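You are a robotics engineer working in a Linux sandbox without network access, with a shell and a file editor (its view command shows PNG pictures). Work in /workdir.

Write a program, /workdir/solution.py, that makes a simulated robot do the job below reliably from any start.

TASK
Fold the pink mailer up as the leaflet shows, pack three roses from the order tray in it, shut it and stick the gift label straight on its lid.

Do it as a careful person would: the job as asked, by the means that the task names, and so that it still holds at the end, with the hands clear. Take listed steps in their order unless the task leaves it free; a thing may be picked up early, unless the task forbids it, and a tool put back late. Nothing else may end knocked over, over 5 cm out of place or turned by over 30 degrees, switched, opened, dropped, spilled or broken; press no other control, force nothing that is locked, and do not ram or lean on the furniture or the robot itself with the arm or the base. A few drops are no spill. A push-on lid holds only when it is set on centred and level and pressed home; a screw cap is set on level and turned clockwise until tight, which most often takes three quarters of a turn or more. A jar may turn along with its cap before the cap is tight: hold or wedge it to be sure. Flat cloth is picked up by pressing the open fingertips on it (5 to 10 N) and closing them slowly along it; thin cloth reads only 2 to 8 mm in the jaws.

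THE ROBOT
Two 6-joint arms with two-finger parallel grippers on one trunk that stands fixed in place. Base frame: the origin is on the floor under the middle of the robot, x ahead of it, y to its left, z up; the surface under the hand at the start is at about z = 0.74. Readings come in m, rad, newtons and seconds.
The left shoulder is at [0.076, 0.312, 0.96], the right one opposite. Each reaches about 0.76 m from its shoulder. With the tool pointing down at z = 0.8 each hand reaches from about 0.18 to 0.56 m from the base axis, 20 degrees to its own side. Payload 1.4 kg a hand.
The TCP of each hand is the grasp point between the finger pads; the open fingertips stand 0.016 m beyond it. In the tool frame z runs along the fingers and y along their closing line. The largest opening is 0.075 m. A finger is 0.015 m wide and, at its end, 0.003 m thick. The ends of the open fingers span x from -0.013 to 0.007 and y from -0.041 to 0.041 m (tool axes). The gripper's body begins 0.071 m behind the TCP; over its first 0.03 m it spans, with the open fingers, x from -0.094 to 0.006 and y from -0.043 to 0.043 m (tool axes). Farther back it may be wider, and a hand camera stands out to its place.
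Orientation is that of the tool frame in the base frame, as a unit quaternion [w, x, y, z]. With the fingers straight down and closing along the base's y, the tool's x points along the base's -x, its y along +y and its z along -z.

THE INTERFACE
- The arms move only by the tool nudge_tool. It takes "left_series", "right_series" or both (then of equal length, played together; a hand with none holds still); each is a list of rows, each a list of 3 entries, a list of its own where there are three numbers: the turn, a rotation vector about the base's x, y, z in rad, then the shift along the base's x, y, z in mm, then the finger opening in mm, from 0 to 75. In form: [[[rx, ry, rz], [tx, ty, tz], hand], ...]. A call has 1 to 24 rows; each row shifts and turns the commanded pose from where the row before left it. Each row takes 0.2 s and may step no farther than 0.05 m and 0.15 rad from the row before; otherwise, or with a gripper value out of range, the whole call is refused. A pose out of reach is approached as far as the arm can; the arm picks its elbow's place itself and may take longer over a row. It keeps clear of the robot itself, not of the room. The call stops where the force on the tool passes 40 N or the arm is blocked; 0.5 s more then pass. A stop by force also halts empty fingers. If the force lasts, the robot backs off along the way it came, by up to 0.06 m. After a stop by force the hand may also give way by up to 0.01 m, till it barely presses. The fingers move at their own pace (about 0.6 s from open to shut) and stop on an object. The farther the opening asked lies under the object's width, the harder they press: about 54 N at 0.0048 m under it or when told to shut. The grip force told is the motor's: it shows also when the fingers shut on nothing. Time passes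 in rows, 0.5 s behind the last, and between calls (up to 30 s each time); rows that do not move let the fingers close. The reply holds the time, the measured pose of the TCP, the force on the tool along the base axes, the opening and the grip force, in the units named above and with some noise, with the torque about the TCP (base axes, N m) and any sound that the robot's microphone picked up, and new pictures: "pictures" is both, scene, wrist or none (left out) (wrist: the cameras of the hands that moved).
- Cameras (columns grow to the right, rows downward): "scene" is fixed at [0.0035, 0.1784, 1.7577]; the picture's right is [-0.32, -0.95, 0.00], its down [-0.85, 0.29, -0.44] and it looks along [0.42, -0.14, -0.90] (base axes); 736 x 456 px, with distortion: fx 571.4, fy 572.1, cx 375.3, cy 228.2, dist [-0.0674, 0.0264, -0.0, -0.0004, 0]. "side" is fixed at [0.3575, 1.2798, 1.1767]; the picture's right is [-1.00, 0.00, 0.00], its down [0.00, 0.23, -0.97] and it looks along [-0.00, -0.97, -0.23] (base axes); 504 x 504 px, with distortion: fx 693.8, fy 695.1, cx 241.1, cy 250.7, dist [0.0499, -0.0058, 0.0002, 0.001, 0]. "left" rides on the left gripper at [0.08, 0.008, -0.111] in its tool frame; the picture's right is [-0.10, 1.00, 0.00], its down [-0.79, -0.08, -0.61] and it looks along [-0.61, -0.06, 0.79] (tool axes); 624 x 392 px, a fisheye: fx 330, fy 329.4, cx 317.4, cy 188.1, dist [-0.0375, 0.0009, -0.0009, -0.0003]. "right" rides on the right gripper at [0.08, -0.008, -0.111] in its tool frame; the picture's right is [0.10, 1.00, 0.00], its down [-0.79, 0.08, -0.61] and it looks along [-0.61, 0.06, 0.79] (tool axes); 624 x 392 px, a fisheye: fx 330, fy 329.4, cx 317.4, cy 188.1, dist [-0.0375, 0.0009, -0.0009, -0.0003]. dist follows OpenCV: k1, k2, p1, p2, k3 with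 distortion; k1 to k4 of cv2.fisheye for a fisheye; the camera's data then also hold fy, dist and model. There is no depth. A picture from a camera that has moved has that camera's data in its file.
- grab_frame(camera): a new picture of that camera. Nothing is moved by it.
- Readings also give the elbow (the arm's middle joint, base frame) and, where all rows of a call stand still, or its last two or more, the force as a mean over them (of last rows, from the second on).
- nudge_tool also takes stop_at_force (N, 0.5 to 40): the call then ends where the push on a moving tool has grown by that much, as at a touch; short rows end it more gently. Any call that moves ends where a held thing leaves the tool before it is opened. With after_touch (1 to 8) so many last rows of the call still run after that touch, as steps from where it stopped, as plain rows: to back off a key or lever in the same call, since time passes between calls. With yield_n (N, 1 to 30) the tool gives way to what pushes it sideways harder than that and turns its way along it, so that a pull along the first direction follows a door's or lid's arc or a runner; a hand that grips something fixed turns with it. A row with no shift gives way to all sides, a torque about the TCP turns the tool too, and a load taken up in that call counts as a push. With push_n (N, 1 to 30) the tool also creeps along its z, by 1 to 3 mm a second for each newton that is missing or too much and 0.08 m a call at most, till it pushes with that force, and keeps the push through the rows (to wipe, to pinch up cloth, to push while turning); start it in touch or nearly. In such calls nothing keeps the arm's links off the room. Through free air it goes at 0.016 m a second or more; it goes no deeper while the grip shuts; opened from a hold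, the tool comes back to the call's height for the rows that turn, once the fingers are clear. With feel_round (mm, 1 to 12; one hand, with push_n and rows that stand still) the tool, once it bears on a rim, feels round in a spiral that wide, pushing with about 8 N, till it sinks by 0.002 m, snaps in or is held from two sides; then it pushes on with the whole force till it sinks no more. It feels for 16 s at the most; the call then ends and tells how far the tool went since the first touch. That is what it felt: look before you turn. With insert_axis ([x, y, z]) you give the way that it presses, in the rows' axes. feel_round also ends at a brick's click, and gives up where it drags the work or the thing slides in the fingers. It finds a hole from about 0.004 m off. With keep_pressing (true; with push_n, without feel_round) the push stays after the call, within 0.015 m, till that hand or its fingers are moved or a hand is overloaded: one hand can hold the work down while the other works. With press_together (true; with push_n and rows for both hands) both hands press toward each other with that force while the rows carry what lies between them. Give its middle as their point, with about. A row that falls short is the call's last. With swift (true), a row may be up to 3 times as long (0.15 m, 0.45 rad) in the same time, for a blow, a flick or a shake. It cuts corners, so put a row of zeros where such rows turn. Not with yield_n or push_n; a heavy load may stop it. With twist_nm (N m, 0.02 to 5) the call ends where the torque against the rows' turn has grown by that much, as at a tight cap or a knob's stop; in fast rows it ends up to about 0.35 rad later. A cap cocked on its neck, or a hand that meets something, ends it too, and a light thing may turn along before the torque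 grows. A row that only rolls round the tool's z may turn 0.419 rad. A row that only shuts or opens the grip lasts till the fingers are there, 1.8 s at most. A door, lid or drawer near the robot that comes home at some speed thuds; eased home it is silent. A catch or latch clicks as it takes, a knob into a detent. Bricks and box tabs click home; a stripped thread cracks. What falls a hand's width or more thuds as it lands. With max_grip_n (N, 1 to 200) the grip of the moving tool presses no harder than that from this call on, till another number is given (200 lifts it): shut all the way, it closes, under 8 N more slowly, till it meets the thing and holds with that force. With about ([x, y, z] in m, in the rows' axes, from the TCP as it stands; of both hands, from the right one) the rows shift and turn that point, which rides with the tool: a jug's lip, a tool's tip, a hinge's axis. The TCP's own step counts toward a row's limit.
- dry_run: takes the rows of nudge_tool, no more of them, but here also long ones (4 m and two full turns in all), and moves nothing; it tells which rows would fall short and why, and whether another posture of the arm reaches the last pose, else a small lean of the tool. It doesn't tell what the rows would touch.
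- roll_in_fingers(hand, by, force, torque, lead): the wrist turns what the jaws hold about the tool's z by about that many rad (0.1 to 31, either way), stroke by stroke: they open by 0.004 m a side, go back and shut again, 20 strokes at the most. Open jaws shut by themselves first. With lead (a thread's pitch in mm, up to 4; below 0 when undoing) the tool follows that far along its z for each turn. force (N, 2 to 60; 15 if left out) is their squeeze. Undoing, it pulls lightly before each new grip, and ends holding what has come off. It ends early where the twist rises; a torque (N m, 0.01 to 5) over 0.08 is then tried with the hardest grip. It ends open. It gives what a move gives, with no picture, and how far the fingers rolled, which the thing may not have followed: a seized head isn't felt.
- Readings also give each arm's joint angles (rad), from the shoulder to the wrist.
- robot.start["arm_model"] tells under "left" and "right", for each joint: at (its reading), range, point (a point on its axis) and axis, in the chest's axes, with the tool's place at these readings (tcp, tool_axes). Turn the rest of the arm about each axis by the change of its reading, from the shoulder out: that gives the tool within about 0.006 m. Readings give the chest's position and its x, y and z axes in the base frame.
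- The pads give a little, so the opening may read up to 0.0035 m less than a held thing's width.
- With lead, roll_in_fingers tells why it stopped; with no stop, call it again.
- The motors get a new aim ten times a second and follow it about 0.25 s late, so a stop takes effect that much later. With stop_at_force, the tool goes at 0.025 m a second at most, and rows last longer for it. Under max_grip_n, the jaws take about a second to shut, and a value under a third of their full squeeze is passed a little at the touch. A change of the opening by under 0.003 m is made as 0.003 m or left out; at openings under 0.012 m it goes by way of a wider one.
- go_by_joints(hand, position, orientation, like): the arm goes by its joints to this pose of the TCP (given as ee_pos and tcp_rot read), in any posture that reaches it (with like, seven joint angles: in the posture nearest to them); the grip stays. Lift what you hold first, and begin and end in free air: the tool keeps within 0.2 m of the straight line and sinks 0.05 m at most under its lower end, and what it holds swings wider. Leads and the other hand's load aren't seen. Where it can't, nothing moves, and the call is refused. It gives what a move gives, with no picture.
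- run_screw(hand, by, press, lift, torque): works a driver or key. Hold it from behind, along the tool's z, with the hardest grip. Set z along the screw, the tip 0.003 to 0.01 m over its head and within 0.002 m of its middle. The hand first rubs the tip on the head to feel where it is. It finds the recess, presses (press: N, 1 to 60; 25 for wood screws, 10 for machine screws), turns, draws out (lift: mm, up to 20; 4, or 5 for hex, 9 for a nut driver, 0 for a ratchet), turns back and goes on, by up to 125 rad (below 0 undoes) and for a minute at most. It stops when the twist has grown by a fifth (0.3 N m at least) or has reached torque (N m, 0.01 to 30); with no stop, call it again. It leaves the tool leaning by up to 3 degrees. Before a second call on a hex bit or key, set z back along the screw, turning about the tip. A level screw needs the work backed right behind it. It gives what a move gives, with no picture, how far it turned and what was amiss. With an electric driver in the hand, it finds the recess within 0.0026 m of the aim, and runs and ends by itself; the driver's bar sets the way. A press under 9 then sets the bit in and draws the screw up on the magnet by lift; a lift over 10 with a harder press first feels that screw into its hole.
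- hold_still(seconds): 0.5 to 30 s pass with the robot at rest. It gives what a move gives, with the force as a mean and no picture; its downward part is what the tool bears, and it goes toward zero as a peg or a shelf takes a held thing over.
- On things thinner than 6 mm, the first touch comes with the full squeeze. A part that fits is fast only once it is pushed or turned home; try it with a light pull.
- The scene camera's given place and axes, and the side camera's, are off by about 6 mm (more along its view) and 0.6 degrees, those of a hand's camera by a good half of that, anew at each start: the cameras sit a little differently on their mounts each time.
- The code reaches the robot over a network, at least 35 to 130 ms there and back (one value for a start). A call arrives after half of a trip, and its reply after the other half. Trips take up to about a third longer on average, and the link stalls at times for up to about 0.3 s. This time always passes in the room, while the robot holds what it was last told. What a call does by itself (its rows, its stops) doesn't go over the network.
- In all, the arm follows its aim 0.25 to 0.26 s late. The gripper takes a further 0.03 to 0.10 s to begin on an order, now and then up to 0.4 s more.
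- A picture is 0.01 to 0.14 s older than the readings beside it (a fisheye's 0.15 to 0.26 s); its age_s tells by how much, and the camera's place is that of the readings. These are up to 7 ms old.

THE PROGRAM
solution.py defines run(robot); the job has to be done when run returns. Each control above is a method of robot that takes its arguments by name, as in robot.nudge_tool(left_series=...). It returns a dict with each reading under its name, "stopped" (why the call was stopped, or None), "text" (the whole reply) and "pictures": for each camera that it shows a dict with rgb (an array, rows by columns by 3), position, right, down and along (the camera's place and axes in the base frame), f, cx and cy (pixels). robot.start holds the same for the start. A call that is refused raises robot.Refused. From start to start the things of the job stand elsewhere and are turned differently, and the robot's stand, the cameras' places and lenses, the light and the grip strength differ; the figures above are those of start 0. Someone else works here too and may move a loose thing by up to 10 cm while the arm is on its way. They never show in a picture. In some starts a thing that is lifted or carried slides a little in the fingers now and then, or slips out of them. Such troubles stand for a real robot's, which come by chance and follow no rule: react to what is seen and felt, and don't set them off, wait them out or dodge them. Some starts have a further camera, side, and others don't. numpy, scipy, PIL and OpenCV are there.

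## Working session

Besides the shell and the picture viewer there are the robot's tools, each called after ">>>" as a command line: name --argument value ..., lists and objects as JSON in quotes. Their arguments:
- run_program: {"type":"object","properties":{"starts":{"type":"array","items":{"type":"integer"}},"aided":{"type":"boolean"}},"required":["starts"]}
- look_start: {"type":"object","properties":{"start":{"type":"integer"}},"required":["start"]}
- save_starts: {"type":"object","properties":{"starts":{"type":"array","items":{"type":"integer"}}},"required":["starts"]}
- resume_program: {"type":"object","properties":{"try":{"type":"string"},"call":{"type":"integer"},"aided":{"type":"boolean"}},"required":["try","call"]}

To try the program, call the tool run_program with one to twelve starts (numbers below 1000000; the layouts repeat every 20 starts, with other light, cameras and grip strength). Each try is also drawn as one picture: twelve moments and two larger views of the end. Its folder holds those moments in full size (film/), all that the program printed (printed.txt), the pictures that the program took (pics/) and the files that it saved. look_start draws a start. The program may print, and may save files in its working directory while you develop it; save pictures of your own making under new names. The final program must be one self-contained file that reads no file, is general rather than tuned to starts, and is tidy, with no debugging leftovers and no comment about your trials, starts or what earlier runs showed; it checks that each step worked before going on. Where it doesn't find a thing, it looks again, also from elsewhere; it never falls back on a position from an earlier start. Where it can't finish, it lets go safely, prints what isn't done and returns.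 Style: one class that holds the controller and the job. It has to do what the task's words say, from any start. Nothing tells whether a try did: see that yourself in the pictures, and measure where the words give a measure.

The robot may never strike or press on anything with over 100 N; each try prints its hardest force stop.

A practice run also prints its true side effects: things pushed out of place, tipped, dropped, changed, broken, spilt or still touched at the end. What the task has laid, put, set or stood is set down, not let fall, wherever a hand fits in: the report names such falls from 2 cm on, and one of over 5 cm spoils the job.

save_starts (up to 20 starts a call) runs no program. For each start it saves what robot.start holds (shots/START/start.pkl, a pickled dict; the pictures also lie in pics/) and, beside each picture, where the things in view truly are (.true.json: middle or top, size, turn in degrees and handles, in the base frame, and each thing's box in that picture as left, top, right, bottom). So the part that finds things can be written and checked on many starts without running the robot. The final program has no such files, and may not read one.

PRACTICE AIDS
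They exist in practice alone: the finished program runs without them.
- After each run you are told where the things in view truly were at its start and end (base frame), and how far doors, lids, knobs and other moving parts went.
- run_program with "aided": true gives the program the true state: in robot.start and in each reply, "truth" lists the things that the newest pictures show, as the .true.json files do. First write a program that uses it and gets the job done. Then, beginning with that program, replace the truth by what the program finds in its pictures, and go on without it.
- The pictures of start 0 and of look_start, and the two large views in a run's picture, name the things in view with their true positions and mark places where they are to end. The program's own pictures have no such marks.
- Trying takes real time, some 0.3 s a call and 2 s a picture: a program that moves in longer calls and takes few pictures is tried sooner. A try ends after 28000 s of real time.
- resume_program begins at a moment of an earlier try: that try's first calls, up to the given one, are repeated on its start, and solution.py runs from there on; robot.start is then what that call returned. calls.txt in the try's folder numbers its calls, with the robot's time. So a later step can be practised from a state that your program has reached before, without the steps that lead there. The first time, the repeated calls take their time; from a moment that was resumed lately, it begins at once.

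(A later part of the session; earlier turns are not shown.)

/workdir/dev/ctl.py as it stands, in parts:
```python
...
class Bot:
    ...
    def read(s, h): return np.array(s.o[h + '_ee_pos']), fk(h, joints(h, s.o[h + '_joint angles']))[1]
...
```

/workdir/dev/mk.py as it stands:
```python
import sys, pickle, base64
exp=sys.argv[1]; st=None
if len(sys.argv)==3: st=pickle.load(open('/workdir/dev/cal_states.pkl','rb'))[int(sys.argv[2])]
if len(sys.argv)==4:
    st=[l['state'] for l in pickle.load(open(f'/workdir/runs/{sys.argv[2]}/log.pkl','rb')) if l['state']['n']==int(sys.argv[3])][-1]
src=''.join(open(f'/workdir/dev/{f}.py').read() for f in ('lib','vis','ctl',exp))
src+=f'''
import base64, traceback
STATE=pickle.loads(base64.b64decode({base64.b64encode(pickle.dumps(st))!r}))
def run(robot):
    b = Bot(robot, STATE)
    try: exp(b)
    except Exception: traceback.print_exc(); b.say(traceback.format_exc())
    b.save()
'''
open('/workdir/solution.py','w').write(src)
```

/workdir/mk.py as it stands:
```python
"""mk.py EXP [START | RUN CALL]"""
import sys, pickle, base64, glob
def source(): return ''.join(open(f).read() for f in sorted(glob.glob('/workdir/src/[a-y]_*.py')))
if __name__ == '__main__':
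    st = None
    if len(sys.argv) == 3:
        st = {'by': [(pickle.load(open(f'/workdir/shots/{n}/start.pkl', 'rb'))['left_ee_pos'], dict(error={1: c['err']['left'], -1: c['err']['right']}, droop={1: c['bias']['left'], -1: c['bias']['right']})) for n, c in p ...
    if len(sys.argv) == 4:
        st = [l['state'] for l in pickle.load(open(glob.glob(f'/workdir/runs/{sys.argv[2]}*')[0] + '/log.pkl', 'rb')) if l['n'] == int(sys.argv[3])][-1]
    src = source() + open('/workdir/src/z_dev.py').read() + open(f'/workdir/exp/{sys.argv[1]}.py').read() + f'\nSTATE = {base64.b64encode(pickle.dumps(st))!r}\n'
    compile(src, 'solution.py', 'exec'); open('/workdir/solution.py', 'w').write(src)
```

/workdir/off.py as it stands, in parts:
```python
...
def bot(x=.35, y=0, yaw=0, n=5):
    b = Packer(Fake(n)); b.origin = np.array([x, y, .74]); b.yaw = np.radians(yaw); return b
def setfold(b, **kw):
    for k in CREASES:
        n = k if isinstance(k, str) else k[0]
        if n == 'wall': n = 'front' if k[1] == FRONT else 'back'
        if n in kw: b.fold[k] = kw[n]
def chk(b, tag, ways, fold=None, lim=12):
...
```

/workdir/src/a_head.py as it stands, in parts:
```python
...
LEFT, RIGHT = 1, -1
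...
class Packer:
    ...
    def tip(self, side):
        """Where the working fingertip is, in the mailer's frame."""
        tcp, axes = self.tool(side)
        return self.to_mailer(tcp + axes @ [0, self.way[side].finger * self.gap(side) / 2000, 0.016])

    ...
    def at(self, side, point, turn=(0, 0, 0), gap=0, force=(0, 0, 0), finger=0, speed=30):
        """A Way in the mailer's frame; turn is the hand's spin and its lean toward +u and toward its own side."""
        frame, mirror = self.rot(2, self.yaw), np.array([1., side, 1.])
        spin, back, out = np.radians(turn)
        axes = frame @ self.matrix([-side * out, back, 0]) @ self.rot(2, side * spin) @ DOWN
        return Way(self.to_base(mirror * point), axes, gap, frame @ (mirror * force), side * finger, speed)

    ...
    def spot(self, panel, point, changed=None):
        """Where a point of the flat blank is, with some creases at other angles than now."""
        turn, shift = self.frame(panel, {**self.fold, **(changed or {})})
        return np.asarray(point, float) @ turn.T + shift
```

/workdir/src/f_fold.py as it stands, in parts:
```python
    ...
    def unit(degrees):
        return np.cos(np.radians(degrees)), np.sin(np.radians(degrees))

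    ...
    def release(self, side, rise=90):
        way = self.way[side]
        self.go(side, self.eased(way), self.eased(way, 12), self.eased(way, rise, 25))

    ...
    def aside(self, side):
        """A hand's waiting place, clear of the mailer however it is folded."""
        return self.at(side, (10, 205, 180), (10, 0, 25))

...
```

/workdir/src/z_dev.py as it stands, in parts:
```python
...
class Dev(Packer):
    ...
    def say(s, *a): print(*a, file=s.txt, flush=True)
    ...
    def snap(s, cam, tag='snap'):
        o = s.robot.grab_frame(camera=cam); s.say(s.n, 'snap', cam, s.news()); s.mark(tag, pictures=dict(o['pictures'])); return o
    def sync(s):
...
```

View /workdir/tmp/a.png

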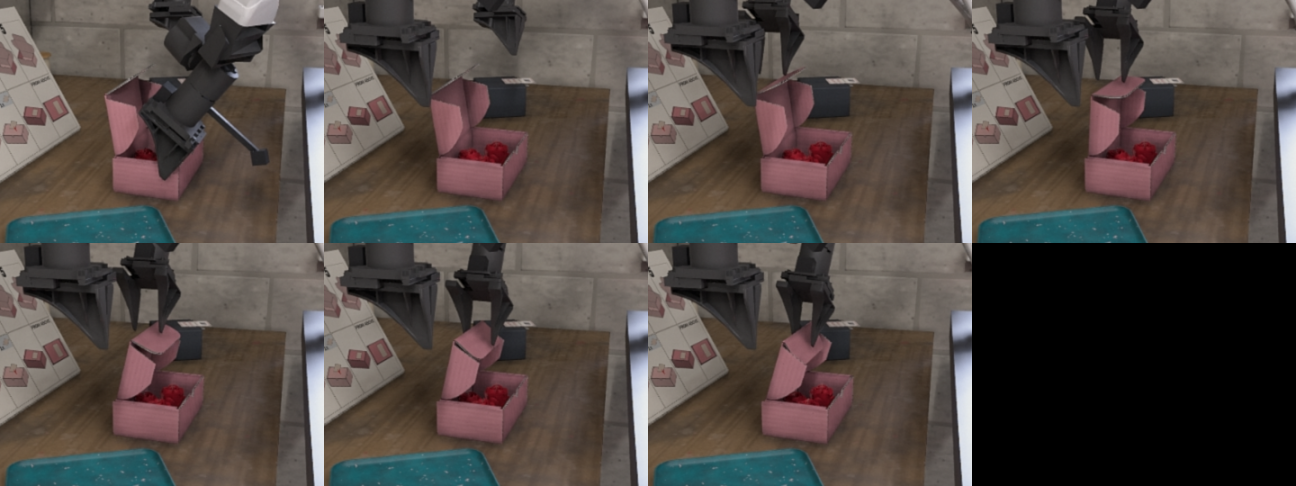

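```bash
cd /workdir && cat > exp/x24.py <<'E'
class Exp(Dev):
    def exp(s):
        def go(h, *P, **k):
            k['pictures'] = 'wrist' if 'tag' in k else 'none'
            if not s.go(h, *P, **k): s.go(h, P[-1], **k)
        def w(h, z, gap, f=0, speed=25, u=-22): return s.at(h, (u, 85, z), (0, -38, 0), gap, (0, 0, -f), speed=speed)
        def free(h):
            go(h, w(h, 38, 0)); go(h, w(h, 38, 26), w(h, 38, 26), w(h, 85, 26, u=-40), s.at(h, (-60, 180, 130), (0, -38, 10)), s.at(h, (-60, 260, 230)))
        s.sync(); free(LEFT); h = RIGHT; s.snap('side'); s.sync(); l = s.fold['lid']; t = s.fold['tuck']
        def lid(a, push=0., off=2, r=88, speed=8):
            c, sn = s.unit(a)
            return s.at(h, s.spot('lid', (111.3 + r, 8, -off), {'lid': a}), (-90, np.interp(a, (0, 60), (22, 0)), 30), 0, push * (np.array([-c, 0, -sn]) + .8 * np.array([sn, 0, -c]) * (a < 45)), speed=speed)
        go(h, s.at(h, (110, 150, 190), (-45, 15, 30)), lid(l, off=25, speed=25), lid(l, off=4))
        for a, p in ((5, 1), (20, 1.2), (40, 1), (60, .7), (78, .5)):
            go(h, lid(a, p), tag='lid%d' % a); s.snap('side')
        go(h, s.way[h], hold=10); go(h, lid(50), lid(35), tag='up'); s.snap('side'); s.sync(); l = s.fold['lid']; t = s.fold['tuck']
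        def R(lid, tuck, gap, push=0., off=1., radius=27, speed=6, lean=-15):
            p, q = s.spot('tuck', [(215.5 + radius, 8, -off), (215.5 + radius, 8, 1 - off)], {'lid': lid, 'tuck': tuck})
            return s.at(h, p, (-90, lean, 30), gap, (q - p) * push, -1, speed)
        go(h, R(l, t, 60, off=40, speed=20), R(l, t, 60, off=6, speed=12))
        for a in ((l, t, 60, .3), (l, 85, 60, .6), (l + 3, 100, 60, .8), (52, 113, 60, 1), (62, 113, 60, 1), (68, 113, 60, 1), (74, 110, 60, 1)):
            go(h, R(*a), tag=str(np.round(a).tolist())); s.snap('side')
E
python3 mk.py x24 059 195
```

```text
(no output)
```

>>> resume_program --try "059_start5" --call 195 --aided true

```text
start 5: the program ran to its end; ended at 585 s after 32 calls; force stops 0; side effects: gift mailer flap is still touched; picture: runs/062_start5/film.png
truly, at the start (base frame, m): pink mailer middle [0.375, -0.074, 0.741], turned -93.0 degrees; rose middle [0.431, 0.299, 0.769], turned -173.0 degrees; pink mailer inside top [0.379, -0.075, 0.743], turned -93.0 degrees; rose middle [0.396, 0.232, 0.769], turned 117.0 degrees; rose middle [0.507, 0.288, 0.769], turned -103.0 degrees; gift label middle [0.42, -0.405, 0.815], turned -66.0 degrees; pink mailer front wall middle [0.293, -0.07, 0.741], turned to -0.0 degrees (shut 90.0, open 0.0); pink mailer right front ear middle [0.288, -0.178, 0.741], turned to -0.0 degrees (shut 90.0, open 0.0); pink mailer right outer wall middle [0.369, -0.191, 0.741], turned to 0.0 degrees (shut 90.0, open 0.0); pink mailer right wall top middle [0.367, -0.223, 0.741], turned to -0.0 degrees (shut 90.0, open 0.0); pink mailer right inner wall middle [0.365, -0.254, 0.741], turned to -0.0 degrees (shut 90.0, open 0.0); pink mailer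 back wall middle [0.458, -0.079, 0.741], turned to -0.0 degrees (shut 90.0, open 0.0); pink mailer right back ear middle [0.45, -0.187, 0.741], turned to 0.0 degrees (shut 90.0, open 0.0); pink mailer left front ear middle [0.3, 0.038, 0.741], turned to -0.0 degrees (shut 90.0, open 0.0); pink mailer left outer wall middle [0.381, 0.043, 0.741], turned to 0.0 degrees (shut 90.0, open 0.0); pink mailer left wall top middle [0.383, 0.074, 0.741], turned to -0.0 degrees (shut 90.0, open 0.0)
truly, at the end (base frame, m): pink mailer middle [0.308, 0.037, 0.741], turned -108.0 degrees; rose middle [0.338, 0.032, 0.768], turned 171.0 degrees; pink mailer inside top [0.312, 0.036, 0.743], turned -108.0 degrees; rose middle [0.289, -0.007, 0.768], turned -44.0 degrees; rose middle [0.314, 0.07, 0.768], turned -171.0 degrees; gift label middle [0.42, -0.405, 0.815], turned -66.0 degrees; pink mailer lid middle [0.345, 0.026, 0.849], turned to 14.4 degrees (shut 90.0, open 0.0); pink mailer tuck flap middle [0.309, 0.037, 0.891], turned to 93.3 degrees (shut 90.0, open 0.0); pink mailer right lid wing middle [0.302, -0.04, 0.844], turned to 93.5 degrees (shut 90.0, open 0.0); pink mailer back wall middle [0.359, 0.021, 0.77], turned to 91.3 degrees (shut 90.0, open 0.0); pink mailer right wall top middle [0.282, -0.044, 0.799], turned to 80.8 degrees (shut 90.0, open 0.0); pink mailer left lid wing middle [0.349, 0.104, 0.844], turned to 92.9 degrees (shut 90.0, open 0.0); pink mailer front wall middle [0.257, 0.054, 0.77], turned to 89.5 degrees (shut 90.0, open 0.0); pink mailer right inner wall middle [0.283, -0.04, 0.772], turned to 98.4 degrees (shut 90.0, open 0.0); pink mailer right outer wall middle [0.281, -0.047, 0.77], turned to 89.6 degrees (shut 90.0, open 0.0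); pink mailer left wall top middle [0.334, 0.119, 0.799], turned to 80.7 degrees (shut 90.0, open 0.0)
truly, parts that move: pink mailer front wall turns from 90 (shut) to 0 (open) degrees: -0 at the start, -0 to 89.5 on the way, 89.5 at the end; pink mailer right front ear turns from 90 (shut) to 0 (open) degrees: -0 at the start, -0 to -0 on the way, -0 at the end; pink mailer right outer wall turns from 90 (shut) to 0 (open) degrees: 0 at the start, 0 to 89.6 on the way, 89.6 at the end; pink mailer right wall top turns from 90 (shut) to 0 (open) degrees: -0 at the start, -0 to 80.8 on the way, 80.8 at the end; pink mailer right inner wall turns from 90 (shut) to 0 (open) degrees: -0 at the start, -0 to 98.4 on the way, 98.4 at the end; pink mailer back wall turns from 90 (shut) to 0 (open) degrees: -0 at the start, -0 to 91.3 on the way, 91.3 at the end; pink mailer right back ear turns from 90 (shut) to 0 (open) degrees: 0 at the start, 0 to 89.5 on the way, 89.5 at the end; pink mailer left front ear turns from 90 (shut) to 0 (open) degrees: -0 at the start, -0 to 89.5 on the way, 89.5 at the end
```

```bash
cd /workdir && ./lg 1; C=5 S=0.55 ./mo side 13
```

```text
062_start5
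196 near(fw:6 lfe:-6 low:-6 lwt:-5 liw:-5) l [-28,86,37] d=[-6,1,-1] F=[-3,1,5] g=8.7 
197 near(fw:7 low:7 lwt:9 liw:8) l [-61,260,228] d=[-1,0,-2] F=[-4,-1,-2] g=0.0 
198 snap side 
199 near(l:-9 tk:-11 rlw:-5) r [77,-11,151] d=[2,-3,6] F=[1,-1,0] g=0.0 
200 lid5 r [52,-8,141] d=[0,0,-6] F=[9,4,1] g=0.0 box=(-9,1,0,0) bw=91 l=-4
201 snap side box=(-10, 1, 0, 0)
202 lid20 r [26,-12,136] d=[-4,-4,-7] F=[7,4,1] g=0.0 box=(-31,1,-3,0) l=-3
203 snap side 
204 lid40 r [-1,-13,124] d=[-3,-5,-6] F=[5,3,1] g=0.0 box=(-57,2,-7,0) l=-2
205 snap side 
206 lid60 r [-21,-11,105] d=[-3,-3,-2] F=[5,2,0] g=0.0 box=(-79,5,-10,0) l=3
207 snap side 
208 lid78 r [-31,-8,95] d=[-1,0,13] F=[1,-1,13] g=0.0 box=(-79,5,-11,0) l=10 tk=73
209 snap side 
210 near(tk:-13) r [-31,-8,95] d=[-2,0,13] F=[0,-1,13] g=0.0 
211 up r [17,-5,136] d=[8,3,2] F=[-5,-3,-2] g=0.0 l=2 tk=65
212 snap side 
213 near(tk:3) r [26,-9,182] d=[1,-1,2] F=[3,2,2] g=59.8 box=(-2,0,0,0)
214 [2.0,65.0,60.0,0.0] r [23,-10,177] d=[0,-2,2] F=[2,2,1] g=59.8 
215 snap side 
216 [2.0,85.0,60.0,1.0] r [23,-9,171] d=[3,-1,5] F=[1,0,4] g=59.8 l=5 tk=72
217 snap side 
218 [5.0,100.0,60.0,1.0] r [20,-9,164] d=[5,-1,7] F=[1,0,6] g=59.7 fw=90 l=6 tk=89
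219 snap side 
220 [52,113,60,1] r [-28,-7,101] d=[12,1,6] F=[2,0,3] g=59.8 box=(-15,0,-3,0) l=9 tk=66
221 snap side tk=67
222 [62,113,60,1] r [-31,-4,87] d=[14,4,8] F=[1,1,4] g=59.8 box=(-16,-1,-3,0) l=13 tk=82
223 snap side 
224 [68,113,60,1] r [-30,-2,81] d=[16,6,12] F=[1,1,5] g=59.8 tk=93
225 snap side 
226 [74,110,60,1] r [-29,-2,79] d=[19,6,21] F=[-1,-4,12] g=59.8 l=14
227 snap side 
```

View /workdir/tmp/a.png

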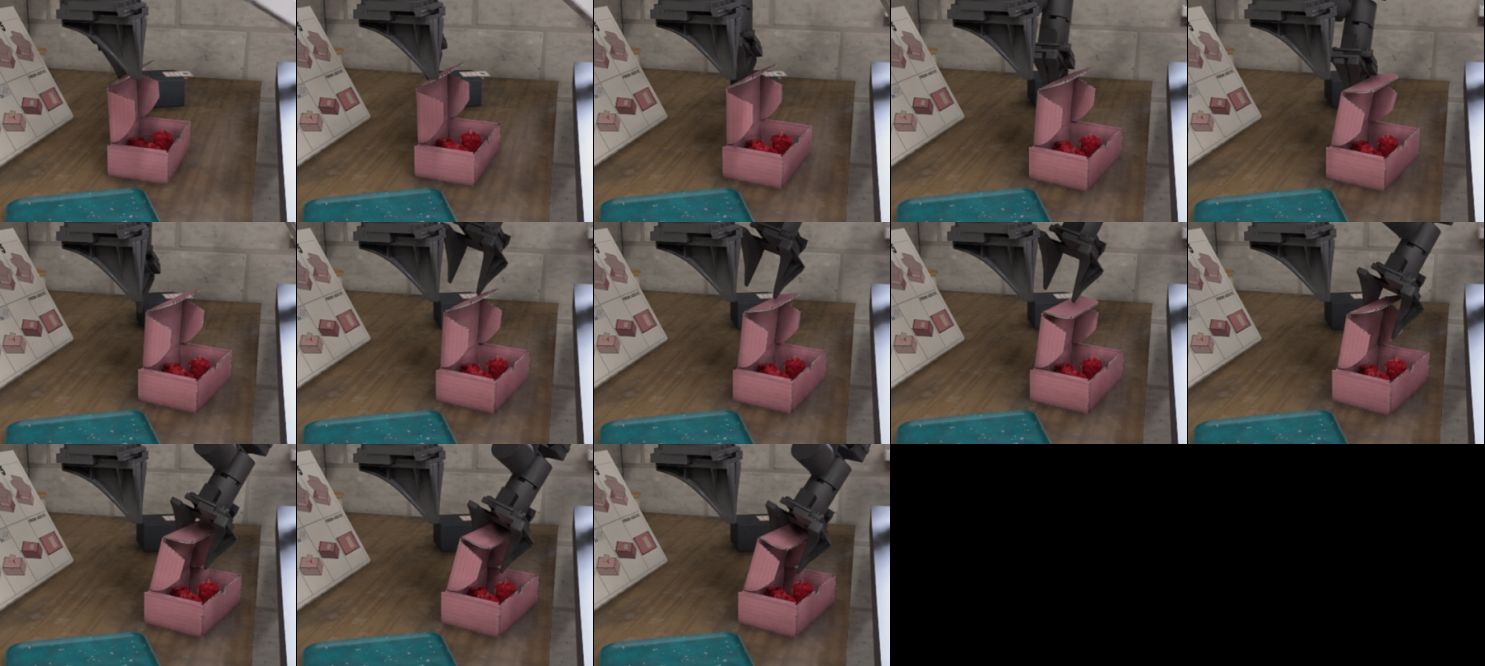

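```bash
cd /workdir && cat > tmp/t1.py <<'E'
from off import *
b = bot(.39, .01, -5); setfold(b, front=90, back=90, ear=90, outer=90, top=80, inner=99, wing=93, tuck=65)
for turn, gap in (((75, -15, 35), 0), ((80, -10, 45), 0), ((90, 0, 45), 40), ((0, -20, 45), 0), ((45, -15, 45), 0)):
    H = b.at(1, (0, 87, 60), turn, gap)
    for lid, tuck in ((0, 65), (30, 65), (50, 113), (74, 110)):
        b.fold.update(lid=lid, tuck=tuck)
        R = b.at(-1, b.spot('tuck', (242, 8, -1)), (-90, -15, 30), 50, finger=-1)
        chk(b, f'{turn} {lid}', {1: H, -1: R})
E
./py tmp/t1.py | sed 's/ table=[0-9]*//g; s/q=\[[^]]*\]//g'
```

```text
(75,-15,35) 0 | l reach=62 trunk=183  {ear-+:10,ear++:11,outer+:7,top+:6,inner+:9} | r reach=106 trunk=249  {tuck:2} | apart=75
(75,-15,35) 30 | l reach=62 trunk=183  {ear-+:10,ear++:11,outer+:7,top+:6,inner+:9} | r reach=127 trunk=187  {tuck:6} | apart=44
(75,-15,35) 50 | l reach=62 trunk=183  {ear-+:10,ear++:11,outer+:7,top+:6,inner+:9,wing+:11} | r reach=122 trunk=157  {tuck:5} | apart=35
(75,-15,35) 74 | l reach=62 trunk=183  {lid:12,ear-+:10,ear++:11,outer+:7,top+:6,inner+:9,wing+:10} | r reach=111 trunk=139  {wall-:7,lid:-3,tuck:2} | apart=45
(80,-10,45) 0 | l reach=59 trunk=190  {ear-+:10,ear++:10,outer+:7,top+:6,inner+:10} | r reach=106 trunk=249  {tuck:2} | apart=85
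(80,-10,45) 30 | l reach=59 trunk=190  {ear-+:10,ear++:10,outer+:7,top+:6,inner+:10} | r reach=127 trunk=187  {tuck:6} | apart=68
(80,-10,45) 50 | l reach=59 trunk=190  {ear-+:10,ear++:10,outer+:7,top+:6,inner+:10} | r reach=122 trunk=157  {tuck:5} | apart=66
(80,-10,45) 74 | l reach=59 trunk=190  {ear-+:10,ear++:10,outer+:7,top+:6,inner+:10} | r reach=111 trunk=139  {wall-:7,lid:-3,tuck:2} | apart=71
(90,0,45) 0 | l reach=50 trunk=196  {ear-+:3,ear++:3,outer+:-1,top+:0,inner+:3,wing+:8} | r reach=106 trunk=249  {tuck:2} | apart=77
(90,0,45) 30 | l reach=50 trunk=196  {ear-+:3,ear++:3,outer+:-1,top+:0,inner+:3,wing+:8} | r reach=127 trunk=187  {tuck:6} | apart=78
(90,0,45) 50 | l reach=50 trunk=196  {ear-+:3,ear++:3,outer+:-1,top+:0,inner+:3,wing+:7} | r reach=122 trunk=157  {tuck:5} | apart=66
(90,0,45) 74 | l reach=50 trunk=196  {lid:8,ear-+:3,ear++:3,outer+:-1,top+:0,inner+:3,wing+:7} | r reach=111 trunk=139  {wall-:7,lid:-3,tuck:2} | apart=74
(0,-20,45) 0 | l reach=95 trunk=105  {ear-+:9,ear++:11,outer+:6,top+:6,inner+:10} | r reach=106 trunk=249  {tuck:2} | apart=125
(0,-20,45) 30 | l reach=95 trunk=105  {ear-+:9,ear++:11,outer+:6,top+:6,inner+:10} | r reach=127 trunk=187  {tuck:6} | apart=116
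(0,-20,45) 50 | l reach=95 trunk=105  {ear-+:9,ear++:11,outer+:6,top+:6,inner+:10} | r reach=122 trunk=157  {tuck:5} | apart=99
(0,-20,45) 74 | l reach=95 trunk=105  {ear-+:9,ear++:11,outer+:6,top+:6,inner+:10,wing+:11} | r reach=111 trunk=139  {wall-:7,lid:-3,tuck:2} | apart=88
(45,-15,45) 0 | l reach=90 trunk=143  {ear-+:9,ear++:10,outer+:6,top+:5,inner+:10} | r reach=106 trunk=249  {tuck:2} | apart=133
(45,-15,45) 30 | l reach=90 trunk=143  {ear-+:9,ear++:10,outer+:6,top+:5,inner+:10} | r reach=127 trunk=187  {tuck:6} | apart=95
(45,-15,45) 50 | l reach=90 trunk=143  {ear-+:9,ear++:10,outer+:6,top+:5,inner+:10} | r reach=122 trunk=157  {tuck:5} | apart=75
(45,-15,45) 74 | l reach=90 trunk=143  {ear-+:9,ear++:10,outer+:6,top+:5,inner+:10,wing+:11} | r reach=111 trunk=139  {wall-:7,lid:-3,tuck:2} | apart=74
```

```bash
cd /workdir && python3 - <<'E'
s = open('exp/x24.py').read()
s = s.replace("""w(h, 85, 26, u=-40), s.at(h, (-60, 180, 130), (0, -38, 10)), s.at(h, (-60, 260, 230)))""", """w(h, 85, 26, u=-40), s.at(h, (-40, 125, 90), (20, -30, 25)), s.at(h, (0, 100, 80), (75, -15, 30)), s.at(h, (0, 87, 68), (75, -15, 30), speed=12))
            go(h, s.at(h, (0, 87, 61), (75, -15, 30), speed=4), s.at(h, (0, 87, 61), (75, -15, 30), force=(0, 0, -12), speed=4), tag='press')""")
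s = s.replace("lid(l, off=25, speed=25)", "s.at(h, (115, 20, 170), (-90, 22, 30)), lid(l, off=25, speed=25)")
open('exp/x24.py', 'w').write(s)
E
python3 mk.py x24 059 195
```

```text
(no output)
```

>>> resume_program --try "059_start5" --call 195 --aided true

```text
start 5: the program ran to its end; ended at 588 s after 33 calls; force stops 0; side effects: gift mailer lid is still touched; gift mailer flap is still touched; picture: runs/063_start5/film.png
truly, at the start (base frame, m): pink mailer middle [0.375, -0.074, 0.741], turned -93.0 degrees; rose middle [0.431, 0.299, 0.769], turned -173.0 degrees; pink mailer inside top [0.379, -0.075, 0.743], turned -93.0 degrees; rose middle [0.396, 0.232, 0.769], turned 117.0 degrees; rose middle [0.507, 0.288, 0.769], turned -103.0 degrees; gift label middle [0.42, -0.405, 0.815], turned -66.0 degrees; pink mailer front wall middle [0.293, -0.07, 0.741], turned to -0.0 degrees (shut 90.0, open 0.0); pink mailer right front ear middle [0.288, -0.178, 0.741], turned to -0.0 degrees (shut 90.0, open 0.0); pink mailer right outer wall middle [0.369, -0.191, 0.741], turned to 0.0 degrees (shut 90.0, open 0.0); pink mailer right wall top middle [0.367, -0.223, 0.741], turned to -0.0 degrees (shut 90.0, open 0.0); pink mailer right inner wall middle [0.365, -0.254, 0.741], turned to -0.0 degrees (shut 90.0, open 0.0); pink mailer back wall middle [0.458, -0.079, 0.741], turned to -0.0 degrees (shut 90.0, open 0.0); pink mailer right back ear middle [0.45, -0.187, 0.741], turned to 0.0 degrees (shut 90.0, open 0.0); pink mailer left front ear middle [0.3, 0.038, 0.741], turned to -0.0 degrees (shut 90.0, open 0.0); pink mailer left outer wall middle [0.381, 0.043, 0.741], turned to 0.0 degrees (shut 90.0, open 0.0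); pink mailer left wall top middle [0.383, 0.074, 0.741], turned to -0.0 degrees (shut 90.0, open 0.0)
truly, at the end (base frame, m): pink mailer middle [0.343, 0.043, 0.741], turned -104.0 degrees; rose middle [0.372, 0.039, 0.768], turned 172.0 degrees; pink mailer inside top [0.347, 0.042, 0.743], turned -104.0 degrees; rose middle [0.328, -0.002, 0.768], turned -38.0 degrees; rose middle [0.345, 0.078, 0.768], turned -170.0 degrees; gift label middle [0.42, -0.405, 0.815], turned -66.0 degrees; pink mailer left outer wall middle [0.365, 0.129, 0.77], turned to 89.6 degrees (shut 90.0, open 0.0); pink mailer left inner wall middle [0.363, 0.122, 0.772], turned to 98.4 degrees (shut 90.0, open 0.0); pink mailer left front ear middle [0.334, 0.133, 0.769], turned to 89.7 degrees (shut 90.0, open 0.0); pink mailer tuck flap middle [0.321, 0.048, 0.861], turned to 112.5 degrees (shut 90.0, open 0.0); pink mailer lid middle [0.364, 0.038, 0.841], turned to 35.4 degrees (shut 90.0, open 0.0); pink mailer left wall top middle [0.364, 0.125, 0.799], turned to 80.7 degrees (shut 90.0, open 0.0); pink mailer right lid wing middle [0.329, -0.032, 0.829], turned to 93.6 degrees (shut 90.0, open 0.0); pink mailer left lid wing middle [0.366, 0.115, 0.829], turned to 92.9 degrees (shut 90.0, open 0.0); pink mailer right wall top middle [0.323, -0.04, 0.799], turned to 80.8 degrees (shut 90.0, open 0.0); pink mailer front wall middle [0.291, 0.056, 0.77], turned to 89.5 degrees (shut 90.0, open 0.0)
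truly, parts that move: pink mailer front wall turns from 90 (shut) to 0 (open) degrees: -0 at the start, -0 to 89.5 on the way, 89.5 at the end; pink mailer right front ear turns from 90 (shut) to 0 (open) degrees: -0 at the start, -0 to -0 on the way, -0 at the end; pink mailer right outer wall turns from 90 (shut) to 0 (open) degrees: 0 at the start, 0 to 0 on the way, 0 at the end; pink mailer right wall top turns from 90 (shut) to 0 (open) degrees: -0 at the start, -0 to 80.8 on the way, 80.8 at the end; pink mailer right inner wall turns from 90 (shut) to 0 (open) degrees: -0 at the start, -0 to -0 on the way, -0 at the end; pink mailer back wall turns from 90 (shut) to 0 (open) degrees: -0 at the start, -0 to 91.3 on the way, 91.2 at the end; pink mailer right back ear turns from 90 (shut) to 0 (open) degrees: 0 at the start, 0 to 89.5 on the way, 89.5 at the end; pink mailer left front ear turns from 90 (shut) to 0 (open) degrees: -0 at the start, -0 to 89.7 on the way, 89.7 at the end
```

```bash
cd /workdir && ./lg 1 | grep -v 'snap side $'; C=5 S=0.55 ./mo side 13
```

```text
063_start5
196 near(fw:6 lfe:-6 low:-6 lwt:-5 liw:-5) l [-28,86,37] d=[-6,1,-1] F=[-3,1,6] g=8.7 
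197 near(fw:7 low:7 lwt:6 liw:8) l [-5,91,66] d=[-5,4,-2] F=[1,1,2] g=0.0 liw=98
198 press l [-6,91,57] d=[-6,4,-4] F=[1,1,14] g=0.0 
200 near(l:-9 tk:-11 rlw:-2) r [76,-11,141] d=[2,-3,-4] F=[8,4,0] g=0.0 
201 lid5 r [57,-8,147] d=[5,0,1] F=[-6,-4,-2] g=0.0 bw=91 l=-1
203 lid20 r [34,-12,138] d=[5,-4,-5] F=[8,2,2] g=0.0 box=(-3,-2,-2,0) l=12
205 lid40 r [-2,-13,123] d=[-4,-5,-6] F=[6,2,0] g=0.0 box=(-46,1,-8,0) l=6
207 lid60 r [-22,-14,105] d=[-3,-6,-2] F=[4,3,0] g=0.0 box=(-67,4,-11,0) l=9
208 snap side l=8
209 lid78 r [-24,-11,95] d=[6,-3,14] F=[4,-2,12] g=0.0 box=(-68,4,-11,0) l=13 tk=68
211 near(tk:-13) r [-25,-12,94] d=[5,-4,12] F=[3,-2,12] g=0.0 l=14
212 up r [16,-7,134] d=[8,1,1] F=[-5,-3,-1] g=0.0 fw=90 l=2 tk=65
214 near(l:3 tk:3) r [25,-9,180] d=[1,-1,1] F=[3,3,1] g=59.7 box=(-11,1,1,0)
215 [2.0,65.0,60.0,0.0] r [22,-11,173] d=[0,-3,-1] F=[3,3,1] g=59.7 
217 [2.0,85.0,60.0,1.0] r [23,-9,170] d=[3,-1,4] F=[1,-1,4] g=59.7 l=4 tk=69
219 [5.0,100.0,60.0,1.0] r [20,-10,164] d=[6,-2,7] F=[1,-1,6] g=59.7 l=5 tk=92
220 snap side tk=93
221 [52,113,60,1] r [-32,2,106] d=[7,10,10] F=[0,0,4] g=60.0 box=(7,12,1,0) bw=92 l=28 tk=96
222 snap side tk=95
223 [62,113,60,1] r [-29,2,95] d=[16,10,16] F=[1,-1,7] g=60.2 l=29 tk=99
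224 snap side l=30 tk=100
225 [68,113,60,1] r [-27,3,86] d=[19,11,18] F=[1,-2,6] g=60.2 l=32 tk=106
227 [74,110,60,1] r [-24,4,79] d=[24,12,21] F=[0,-1,7] g=60.2 box=(6,13,1,0) bw=90 l=35 tk=112
```

View /workdir/tmp/a.png

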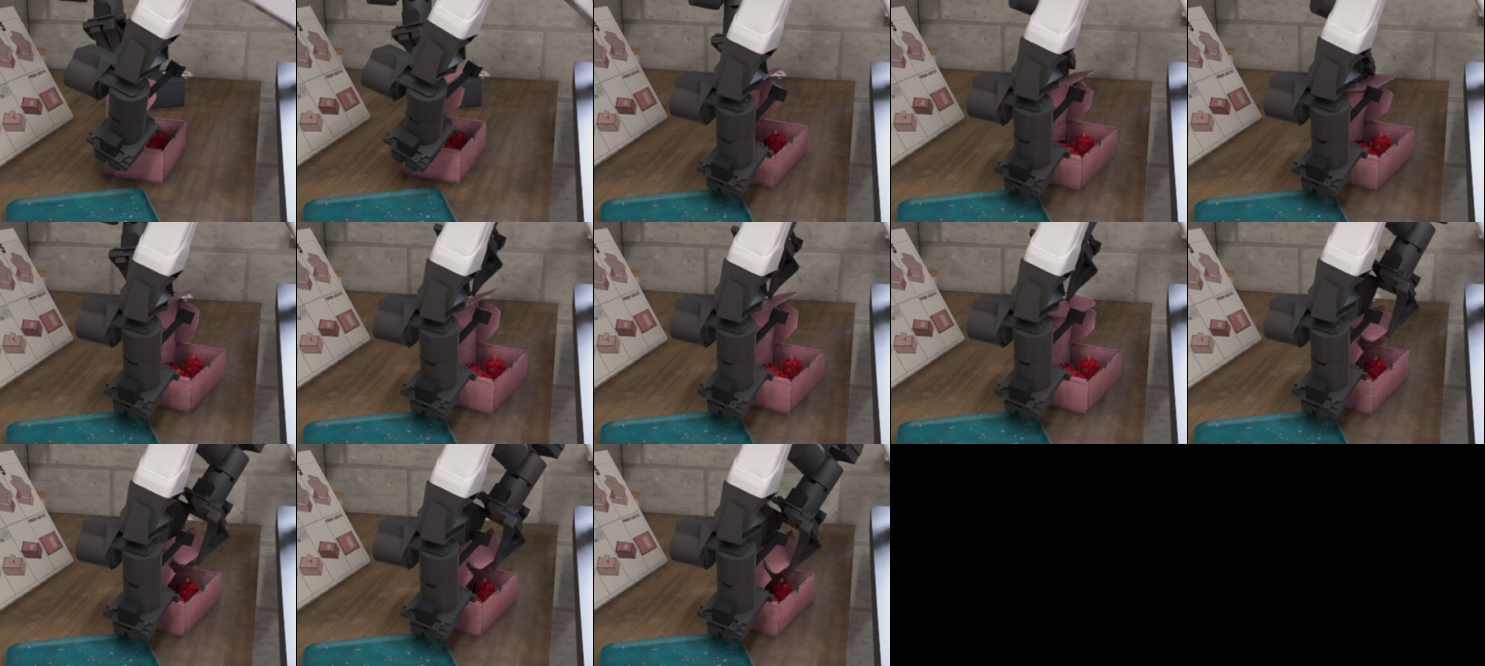

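```bash
cd /workdir && python3 - <<'E'
s = open('exp/x24.py').read()
s = s.replace("""            go(h, s.at(h, (0, 87, 61), (75, -15, 30), speed=4), s.at(h, (0, 87, 61), (75, -15, 30), force=(0, 0, -12), speed=4), tag='press')""",
"""            c = np.zeros(3); p = np.array([0, 86, 68.])
            for _ in range(2):
                c += (p - s.tip(h)) * [0, 1, 0]; go(h, s.at(h, p + c, (75, -15, 30)), tag='servo')
            p = p + c - [0, 0, 7]
            go(h, s.at(h, p, (75, -15, 30), speed=4), s.at(h, p, (75, -15, 30), force=(0, 0, -12), speed=4), tag='press')""")
s = s.replace("go(h, lid(a, p), tag='lid%d' % a); s.snap('side')", "go(h, lid(a, p), tag='lid%d' % a)")
s = s.replace("; s.snap('side'); s.sync(); l = s.fold['lid']; t = s.fold['tuck']\n        def R", "; s.snap('side'); s.sync(); l = s.fold['lid']; t = s.fold['tuck']\n        if l < 25: return\n        def R")
open('exp/x24.py', 'w').write(s)
E
python3 mk.py x24 059 195
```

```text
(no output)
```

>>> resume_program --try "059_start5" --call 195 --aided true

```text
start 5: the program ran to its end; ended at 587 s after 30 calls; force stops 0; side effects: gift mailer lid is still touched; gift mailer flap is still touched; gift mailer left dust is still touched; gift mailer left side is still touched; gift mailer left roll is still touched; picture: runs/064_start5/film.png
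truly, at the start (base frame, m): pink mailer middle [0.375, -0.074, 0.741], turned -93.0 degrees; rose middle [0.431, 0.299, 0.769], turned -173.0 degrees; pink mailer inside top [0.379, -0.075, 0.743], turned -93.0 degrees; rose middle [0.396, 0.232, 0.769], turned 117.0 degrees; rose middle [0.507, 0.288, 0.769], turned -103.0 degrees; gift label middle [0.42, -0.405, 0.815], turned -66.0 degrees; pink mailer front wall middle [0.293, -0.07, 0.741], turned to -0.0 degrees (shut 90.0, open 0.0); pink mailer right front ear middle [0.288, -0.178, 0.741], turned to -0.0 degrees (shut 90.0, open 0.0); pink mailer right outer wall middle [0.369, -0.191, 0.741], turned to 0.0 degrees (shut 90.0, open 0.0); pink mailer right wall top middle [0.367, -0.223, 0.741], turned to -0.0 degrees (shut 90.0, open 0.0); pink mailer right inner wall middle [0.365, -0.254, 0.741], turned to -0.0 degrees (shut 90.0, open 0.0); pink mailer back wall middle [0.458, -0.079, 0.741], turned to -0.0 degrees (shut 90.0, open 0.0); pink mailer right back ear middle [0.45, -0.187, 0.741], turned to 0.0 degrees (shut 90.0, open 0.0); pink mailer left front ear middle [0.3, 0.038, 0.741], turned to -0.0 degrees (shut 90.0, open 0.0); pink mailer left outer wall middle [0.381, 0.043, 0.741], turned to 0.0 degrees (shut 90.0, open 0.0); pink mailer left wall top middle [0.383, 0.074, 0.741], turned to -0.0 degrees (shut 90.0, open 0.0)
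truly, at the end (base frame, m): pink mailer middle [0.402, 0.023, 0.741], turned -94.0 degrees; rose middle [0.432, 0.025, 0.768], turned -177.0 degrees; pink mailer inside top [0.406, 0.023, 0.743], turned -94.0 degrees; rose middle [0.392, -0.022, 0.768], turned -33.0 degrees; rose middle [0.4, 0.055, 0.768], turned -157.0 degrees; gift label middle [0.42, -0.405, 0.815], turned -66.0 degrees; pink mailer left lid wing middle [0.405, 0.099, 0.805], turned to 93.3 degrees (shut 90.0, open 0.0); pink mailer left wall top middle [0.408, 0.107, 0.799], turned to 80.8 degrees (shut 90.0, open 0.0); pink mailer tuck flap middle [0.355, 0.027, 0.823], turned to 98.6 degrees (shut 90.0, open 0.0); pink mailer lid middle [0.41, 0.023, 0.823], turned to 62.4 degrees (shut 90.0, open 0.0); pink mailer left inner wall middle [0.408, 0.104, 0.771], turned to 98.4 degrees (shut 90.0, open 0.0); pink mailer left outer wall middle [0.408, 0.111, 0.77], turned to 90.4 degrees (shut 90.0, open 0.0); pink mailer front wall middle [0.349, 0.027, 0.77], turned to 91.2 degrees (shut 90.0, open 0.0); pink mailer right lid wing middle [0.394, -0.052, 0.805], turned to 93.8 degrees (shut 90.0, open 0.0); pink mailer right wall top middle [0.396, -0.062, 0.799], turned to 80.8 degrees (shut 90.0, open 0.0); pink mailer right inner wall middle [0.396, -0.058, 0.772], turned to 98.4 degrees (shut 90.0, open 0.0)
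truly, parts that move: pink mailer front wall turns from 90 (shut) to 0 (open) degrees: -0 at the start, -0 to 91.2 on the way, 91.2 at the end; pink mailer right front ear turns from 90 (shut) to 0 (open) degrees: -0 at the start, -0 to -0 on the way, -0 at the end; pink mailer right outer wall turns from 90 (shut) to 0 (open) degrees: 0 at the start, 0 to 0 on the way, 0 at the end; pink mailer right wall top turns from 90 (shut) to 0 (open) degrees: -0 at the start, -0 to 80.8 on the way, 80.8 at the end; pink mailer right inner wall turns from 90 (shut) to 0 (open) degrees: -0 at the start, -0 to 98.4 on the way, 98.4 at the end; pink mailer back wall turns from 90 (shut) to 0 (open) degrees: -0 at the start, -0 to 91.3 on the way, 90.4 at the end; pink mailer right back ear turns from 90 (shut) to 0 (open) degrees: 0 at the start, 0 to 0 on the way, 0 at the end; pink mailer left front ear turns from 90 (shut) to 0 (open) degrees: -0 at the start, -0 to 89.5 on the way, 89.5 at the end
```

```bash
cd /workdir && ./lg 1 | grep -v 'snap side $'
```

```text
064_start5
196 near(fw:6 lfe:-6 low:-6 lwt:-5 liw:-5) l [-28,86,37] d=[-6,1,-1] F=[-3,1,5] g=8.7 
197 near(fw:7 low:7 lwt:6 liw:8) l [-5,90,67] d=[-5,3,-1] F=[1,1,2] g=0.0 liw=98
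198 servo l [-8,85,66] d=[-8,2,-2] F=[0,0,2] g=0.0 
199 servo l [-8,84,66] d=[-8,1,-2] F=[-1,0,2] g=0.0 
200 press l [-7,84,60] d=[-7,1,-1] F=[-1,1,16] g=0.0 
202 near(l:-9 tk:-11 rlw:-2) r [79,-10,139] d=[4,-2,-5] F=[9,3,1] g=0.0 
203 lid5 r [56,-9,147] d=[4,-1,0] F=[-6,-5,-2] g=0.0 bw=91 l=-1
204 lid20 r [35,-13,137] d=[6,-5,-7] F=[7,2,1] g=0.0 l=14
205 lid40 r [15,-14,129] d=[13,-6,0] F=[6,1,2] g=0.0 l=29
206 lid60 r [-11,-8,111] d=[8,0,5] F=[6,2,2] g=0.0 l=52
207 lid78 r [-21,-6,90] d=[10,2,8] F=[2,-1,4] g=0.0 l=69 llw=95
208 near(l:-5 tk:5) r [-20,-6,89] d=[10,2,8] F=[2,0,3] g=0.0 
209 up r [15,-6,135] d=[7,2,1] F=[-5,-3,-1] g=0.0 l=39 llw=93
211 near(l:2 tk:2) r [-44,-7,141] d=[-2,1,2] F=[1,0,3] g=59.8 l=38
212 [39.0,65.0,60.0,0.0] r [-43,-9,135] d=[-2,-1,1] F=[0,0,3] g=59.8 l=39 tk=66
214 [39.0,85.0,60.0,1.0] r [-43,-9,127] d=[-6,-1,1] F=[-2,0,3] g=59.8 l=41 tk=76
216 [42.0,100.0,60.0,1.0] r [-43,-9,116] d=[-7,-1,1] F=[-2,0,4] g=59.8 bw=90 l=44 tk=88
218 [52,113,60,1] r [-47,-10,98] d=[-7,-2,2] F=[-2,0,3] g=60.0 l=54 tk=96
220 [62,113,60,1] r [-52,-8,81] d=[-8,0,2] F=[-1,0,4] g=60.0 fw=90 l=62 tk=97
222 [68,113,60,1] r [-54,-7,74] d=[-8,1,5] F=[-1,-2,5] g=60.0 
224 [74,110,60,1] r [-52,-6,73] d=[-4,2,14] F=[-3,-4,13] g=60.4 fw=91 tk=99
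```

```bash
cd /workdir && cat > exp/x25.py <<'E'
class Exp(Dev):
    def exp(s):
        def go(h, *P, **k):
            k['pictures'] = 'wrist' if 'tag' in k else 'none'
            if not s.go(h, *P, **k): s.go(h, P[-1], **k)
        h = RIGHT
        def R(lid, tuck, gap=50, off=1., radius=25, speed=6, lean=-15):
            p, q = s.spot('tuck', [(215.5 + radius, 8, -off), (215.5 + radius, 8, 1 - off)], {'lid': lid, 'tuck': tuck})
            return s.at(h, p, (-90, lean, 30), gap, (q - p) * (tuck - 65) / 25, -1, speed)
        for a in ((44, 110), (50, 115), (58, 115), (66, 115), (72, 112)):
            go(h, R(*a), tag=str(np.round(a).tolist()))
        s.snap('side')
        def L(a, lean, push=0., r=60, gap=50, off=1):
            return s.at(h, s.spot('lid', (111.3 + r, 8, -off), {'lid': a}), (-90, lean, 30), gap, (0, 0, -push), 1, 6)
        go(h, L(75, 10, 1.5, gap=60), tag='roll'); s.snap('side'); go(h, L(82, 10, 2, gap=60), tag='82'); go(h, L(90, 10, 4, gap=60), tag='90'); s.snap('side')
        go(h, L(90, 10, 10, gap=60), hold=10, tag='push'); go(h, L(90, 10, gap=60), L(90, 10, gap=60, off=50), tag='off'); s.snap('side')
        s.reply = s.robot.hold_still(seconds=5); s.snap('side')
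E
python3 mk.py x25 064 216
```

```text
(no output)
```

>>> resume_program --try "064_start5" --call 216 --aided true

```text
start 5: the program ran to its end; ended at 604 s after 16 calls; force stops 0; side effects: gift mailer left roll is still touched; picture: runs/065_start5/film.png
truly, at the start (base frame, m): pink mailer middle [0.375, -0.074, 0.741], turned -93.0 degrees; rose middle [0.431, 0.299, 0.769], turned -173.0 degrees; pink mailer inside top [0.379, -0.075, 0.743], turned -93.0 degrees; rose middle [0.396, 0.232, 0.769], turned 117.0 degrees; rose middle [0.507, 0.288, 0.769], turned -103.0 degrees; gift label middle [0.42, -0.405, 0.815], turned -66.0 degrees; pink mailer front wall middle [0.293, -0.07, 0.741], turned to -0.0 degrees (shut 90.0, open 0.0); pink mailer right front ear middle [0.288, -0.178, 0.741], turned to -0.0 degrees (shut 90.0, open 0.0); pink mailer right outer wall middle [0.369, -0.191, 0.741], turned to 0.0 degrees (shut 90.0, open 0.0); pink mailer right wall top middle [0.367, -0.223, 0.741], turned to -0.0 degrees (shut 90.0, open 0.0); pink mailer right inner wall middle [0.365, -0.254, 0.741], turned to -0.0 degrees (shut 90.0, open 0.0); pink mailer back wall middle [0.458, -0.079, 0.741], turned to -0.0 degrees (shut 90.0, open 0.0); pink mailer right back ear middle [0.45, -0.187, 0.741], turned to 0.0 degrees (shut 90.0, open 0.0); pink mailer left front ear middle [0.3, 0.038, 0.741], turned to -0.0 degrees (shut 90.0, open 0.0); pink mailer left outer wall middle [0.381, 0.043, 0.741], turned to 0.0 degrees (shut 90.0, open 0.0); pink mailer left wall top middle [0.383, 0.074, 0.741], turned to -0.0 degrees (shut 90.0, open 0.0)
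truly, at the end (base frame, m): pink mailer middle [0.402, 0.023, 0.741], turned -94.0 degrees; rose middle [0.432, 0.025, 0.768], turned -177.0 degrees; rose middle [0.392, -0.022, 0.768], turned -33.0 degrees; gift label middle [0.42, -0.405, 0.815], turned -66.0 degrees; pink mailer left wall top middle [0.408, 0.107, 0.799], turned to 80.8 degrees (shut 90.0, open 0.0); pink mailer left lid wing middle [0.408, 0.099, 0.776], turned to 93.1 degrees (shut 90.0, open 0.0); pink mailer left inner wall middle [0.408, 0.104, 0.772], turned to 98.4 degrees (shut 90.0, open 0.0); pink mailer left outer wall middle [0.408, 0.111, 0.77], turned to 90.3 degrees (shut 90.0, open 0.0); pink mailer left front ear middle [0.377, 0.11, 0.769], turned to 90.0 degrees (shut 90.0, open 0.0); pink mailer lid middle [0.403, 0.023, 0.796], turned to 91.2 degrees (shut 90.0, open 0.0); pink mailer right wall top middle [0.396, -0.062, 0.799], turned to 80.8 degrees (shut 90.0, open 0.0); pink mailer tuck flap middle [0.351, 0.027, 0.769], turned to 88.3 degrees (shut 90.0, open 0.0); pink mailer front wall middle [0.348, 0.027, 0.77], turned to 89.2 degrees (shut 90.0, open 0.0); pink mailer right lid wing middle [0.397, -0.052, 0.776], turned to 93.8 degrees (shut 90.0, open 0.0); pink mailer right inner wall middle [0.397, -0.058, 0.772], turned to 98.4 degrees (shut 90.0, open 0.0); pink mailer back wall middle [0.455, 0.019, 0.77], turned to 91.2 degrees (shut 90.0, open 0.0)
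truly, parts that move: pink mailer front wall turns from 90 (shut) to 0 (open) degrees: -0 at the start, -0 to 89.4 on the way, 89.2 at the end; pink mailer right front ear turns from 90 (shut) to 0 (open) degrees: -0 at the start, -0 to -0 on the way, -0 at the end; pink mailer right outer wall turns from 90 (shut) to 0 (open) degrees: 0 at the start, 0 to 0 on the way, 0 at the end; pink mailer right wall top turns from 90 (shut) to 0 (open) degrees: -0 at the start, -0 to 80.8 on the way, 80.8 at the end; pink mailer right inner wall turns from 90 (shut) to 0 (open) degrees: -0 at the start, -0 to 98.4 on the way, 98.4 at the end; pink mailer back wall turns from 90 (shut) to 0 (open) degrees: -0 at the start, -0 to 91.2 on the way, 91.2 at the end; pink mailer right back ear turns from 90 (shut) to 0 (open) degrees: 0 at the start, 0 to 0 on the way, 0 at the end; pink mailer left front ear turns from 90 (shut) to 0 (open) degrees: -0 at the start, -0 to 90 on the way, 90 at the end
```

```bash
cd /workdir && ./lg 1 | grep -v 'snap side $'; C=5 S=0.55 ./mo side 5
```

```text
065_start5
217 [44,110] r [-38,-10,113] d=[-4,-2,2] F=[-2,-1,3] g=50.2 l=45 tk=96
218 [50,115] r [-41,-10,103] d=[-4,-2,2] F=[-3,-1,4] g=50.2 l=50 tk=102
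219 [58,115] r [-44,-9,91] d=[-3,-1,4] F=[-2,-1,4] g=50.2 l=58 tk=104
220 [66,115] r [-47,-10,78] d=[-2,-2,3] F=[-2,-2,4] g=50.2 l=65 llw=94
221 [72,112] r [-49,-10,69] d=[-2,-2,5] F=[-1,-2,6] g=50.3 l=70 tk=105
223 roll r [11,-7,80] d=[16,1,5] F=[-3,-2,1] g=58.1 l=68 tk=102
225 82 r [10,-7,80] d=[16,1,11] F=[1,0,7] g=58.0 
226 90 r [5,-7,64] d=[12,1,4] F=[2,0,5] g=58.0 bw=91 l=88 tk=92
228 push r [4,-8,59] d=[11,0,-1] F=[1,-2,11] g=58.0 l=91 llw=93 tk=88
229 off r [-5,-8,107] d=[3,0,-3] F=[1,-1,-2] g=58.0 
```

View /workdir/tmp/a.png

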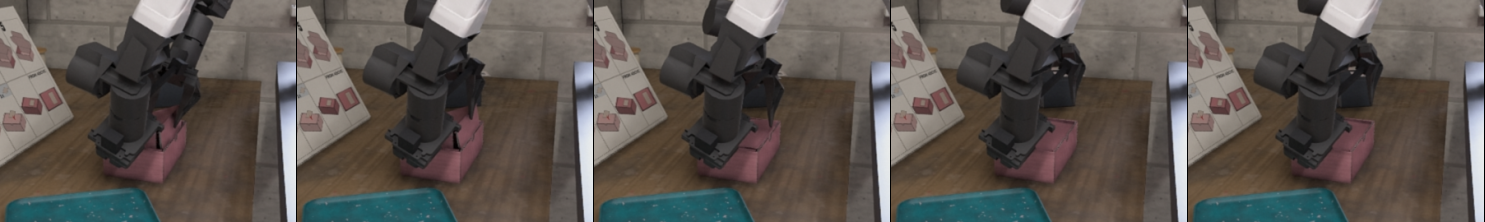

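```bash
cd /workdir && cat > exp/x26.py <<'E'
class Exp(Dev):
    def exp(s):
        def go(h, *P, **k):
            k['pictures'] = 'wrist' if 'tag' in k else 'none'
            if not s.go(h, *P, **k): s.go(h, P[-1], **k)
        h = RIGHT; s.release(LEFT, 50); go(LEFT, s.at(LEFT, (-40, 260, 200))); go(h, s.aside(h)); s.snap('scene')
        t = s.things['gift label']; s.say(t); s.say([(k, v) for k, v in s.things.items() if not k.startswith(('pink', 'rose', 'gift'))])
        s.box = (s.origin, s.yaw); s.origin = np.array(t['centre']); s.yaw = np.radians(t['yaw'] + 90)
        go(h, s.at(h, (-20, 0, 80), gap=75), tag='above')
        go(h, s.at(h, (-20, 0, 25), gap=75), tag='above')
        go(h, s.at(h, (-40, -70, 60), (0, 0, -45), gap=60), s.at(h, (-30, -60, 0), (0, -10, -80), gap=60), tag='side')
        s.snap('scene'); s.snap('side')
E
python3 mk.py x26 065 232; tail -2 runs/065*/calls.txt | cut -c1-100
```

```text
231 603.5 s hold_still
232 603.6 s grab_frame
```

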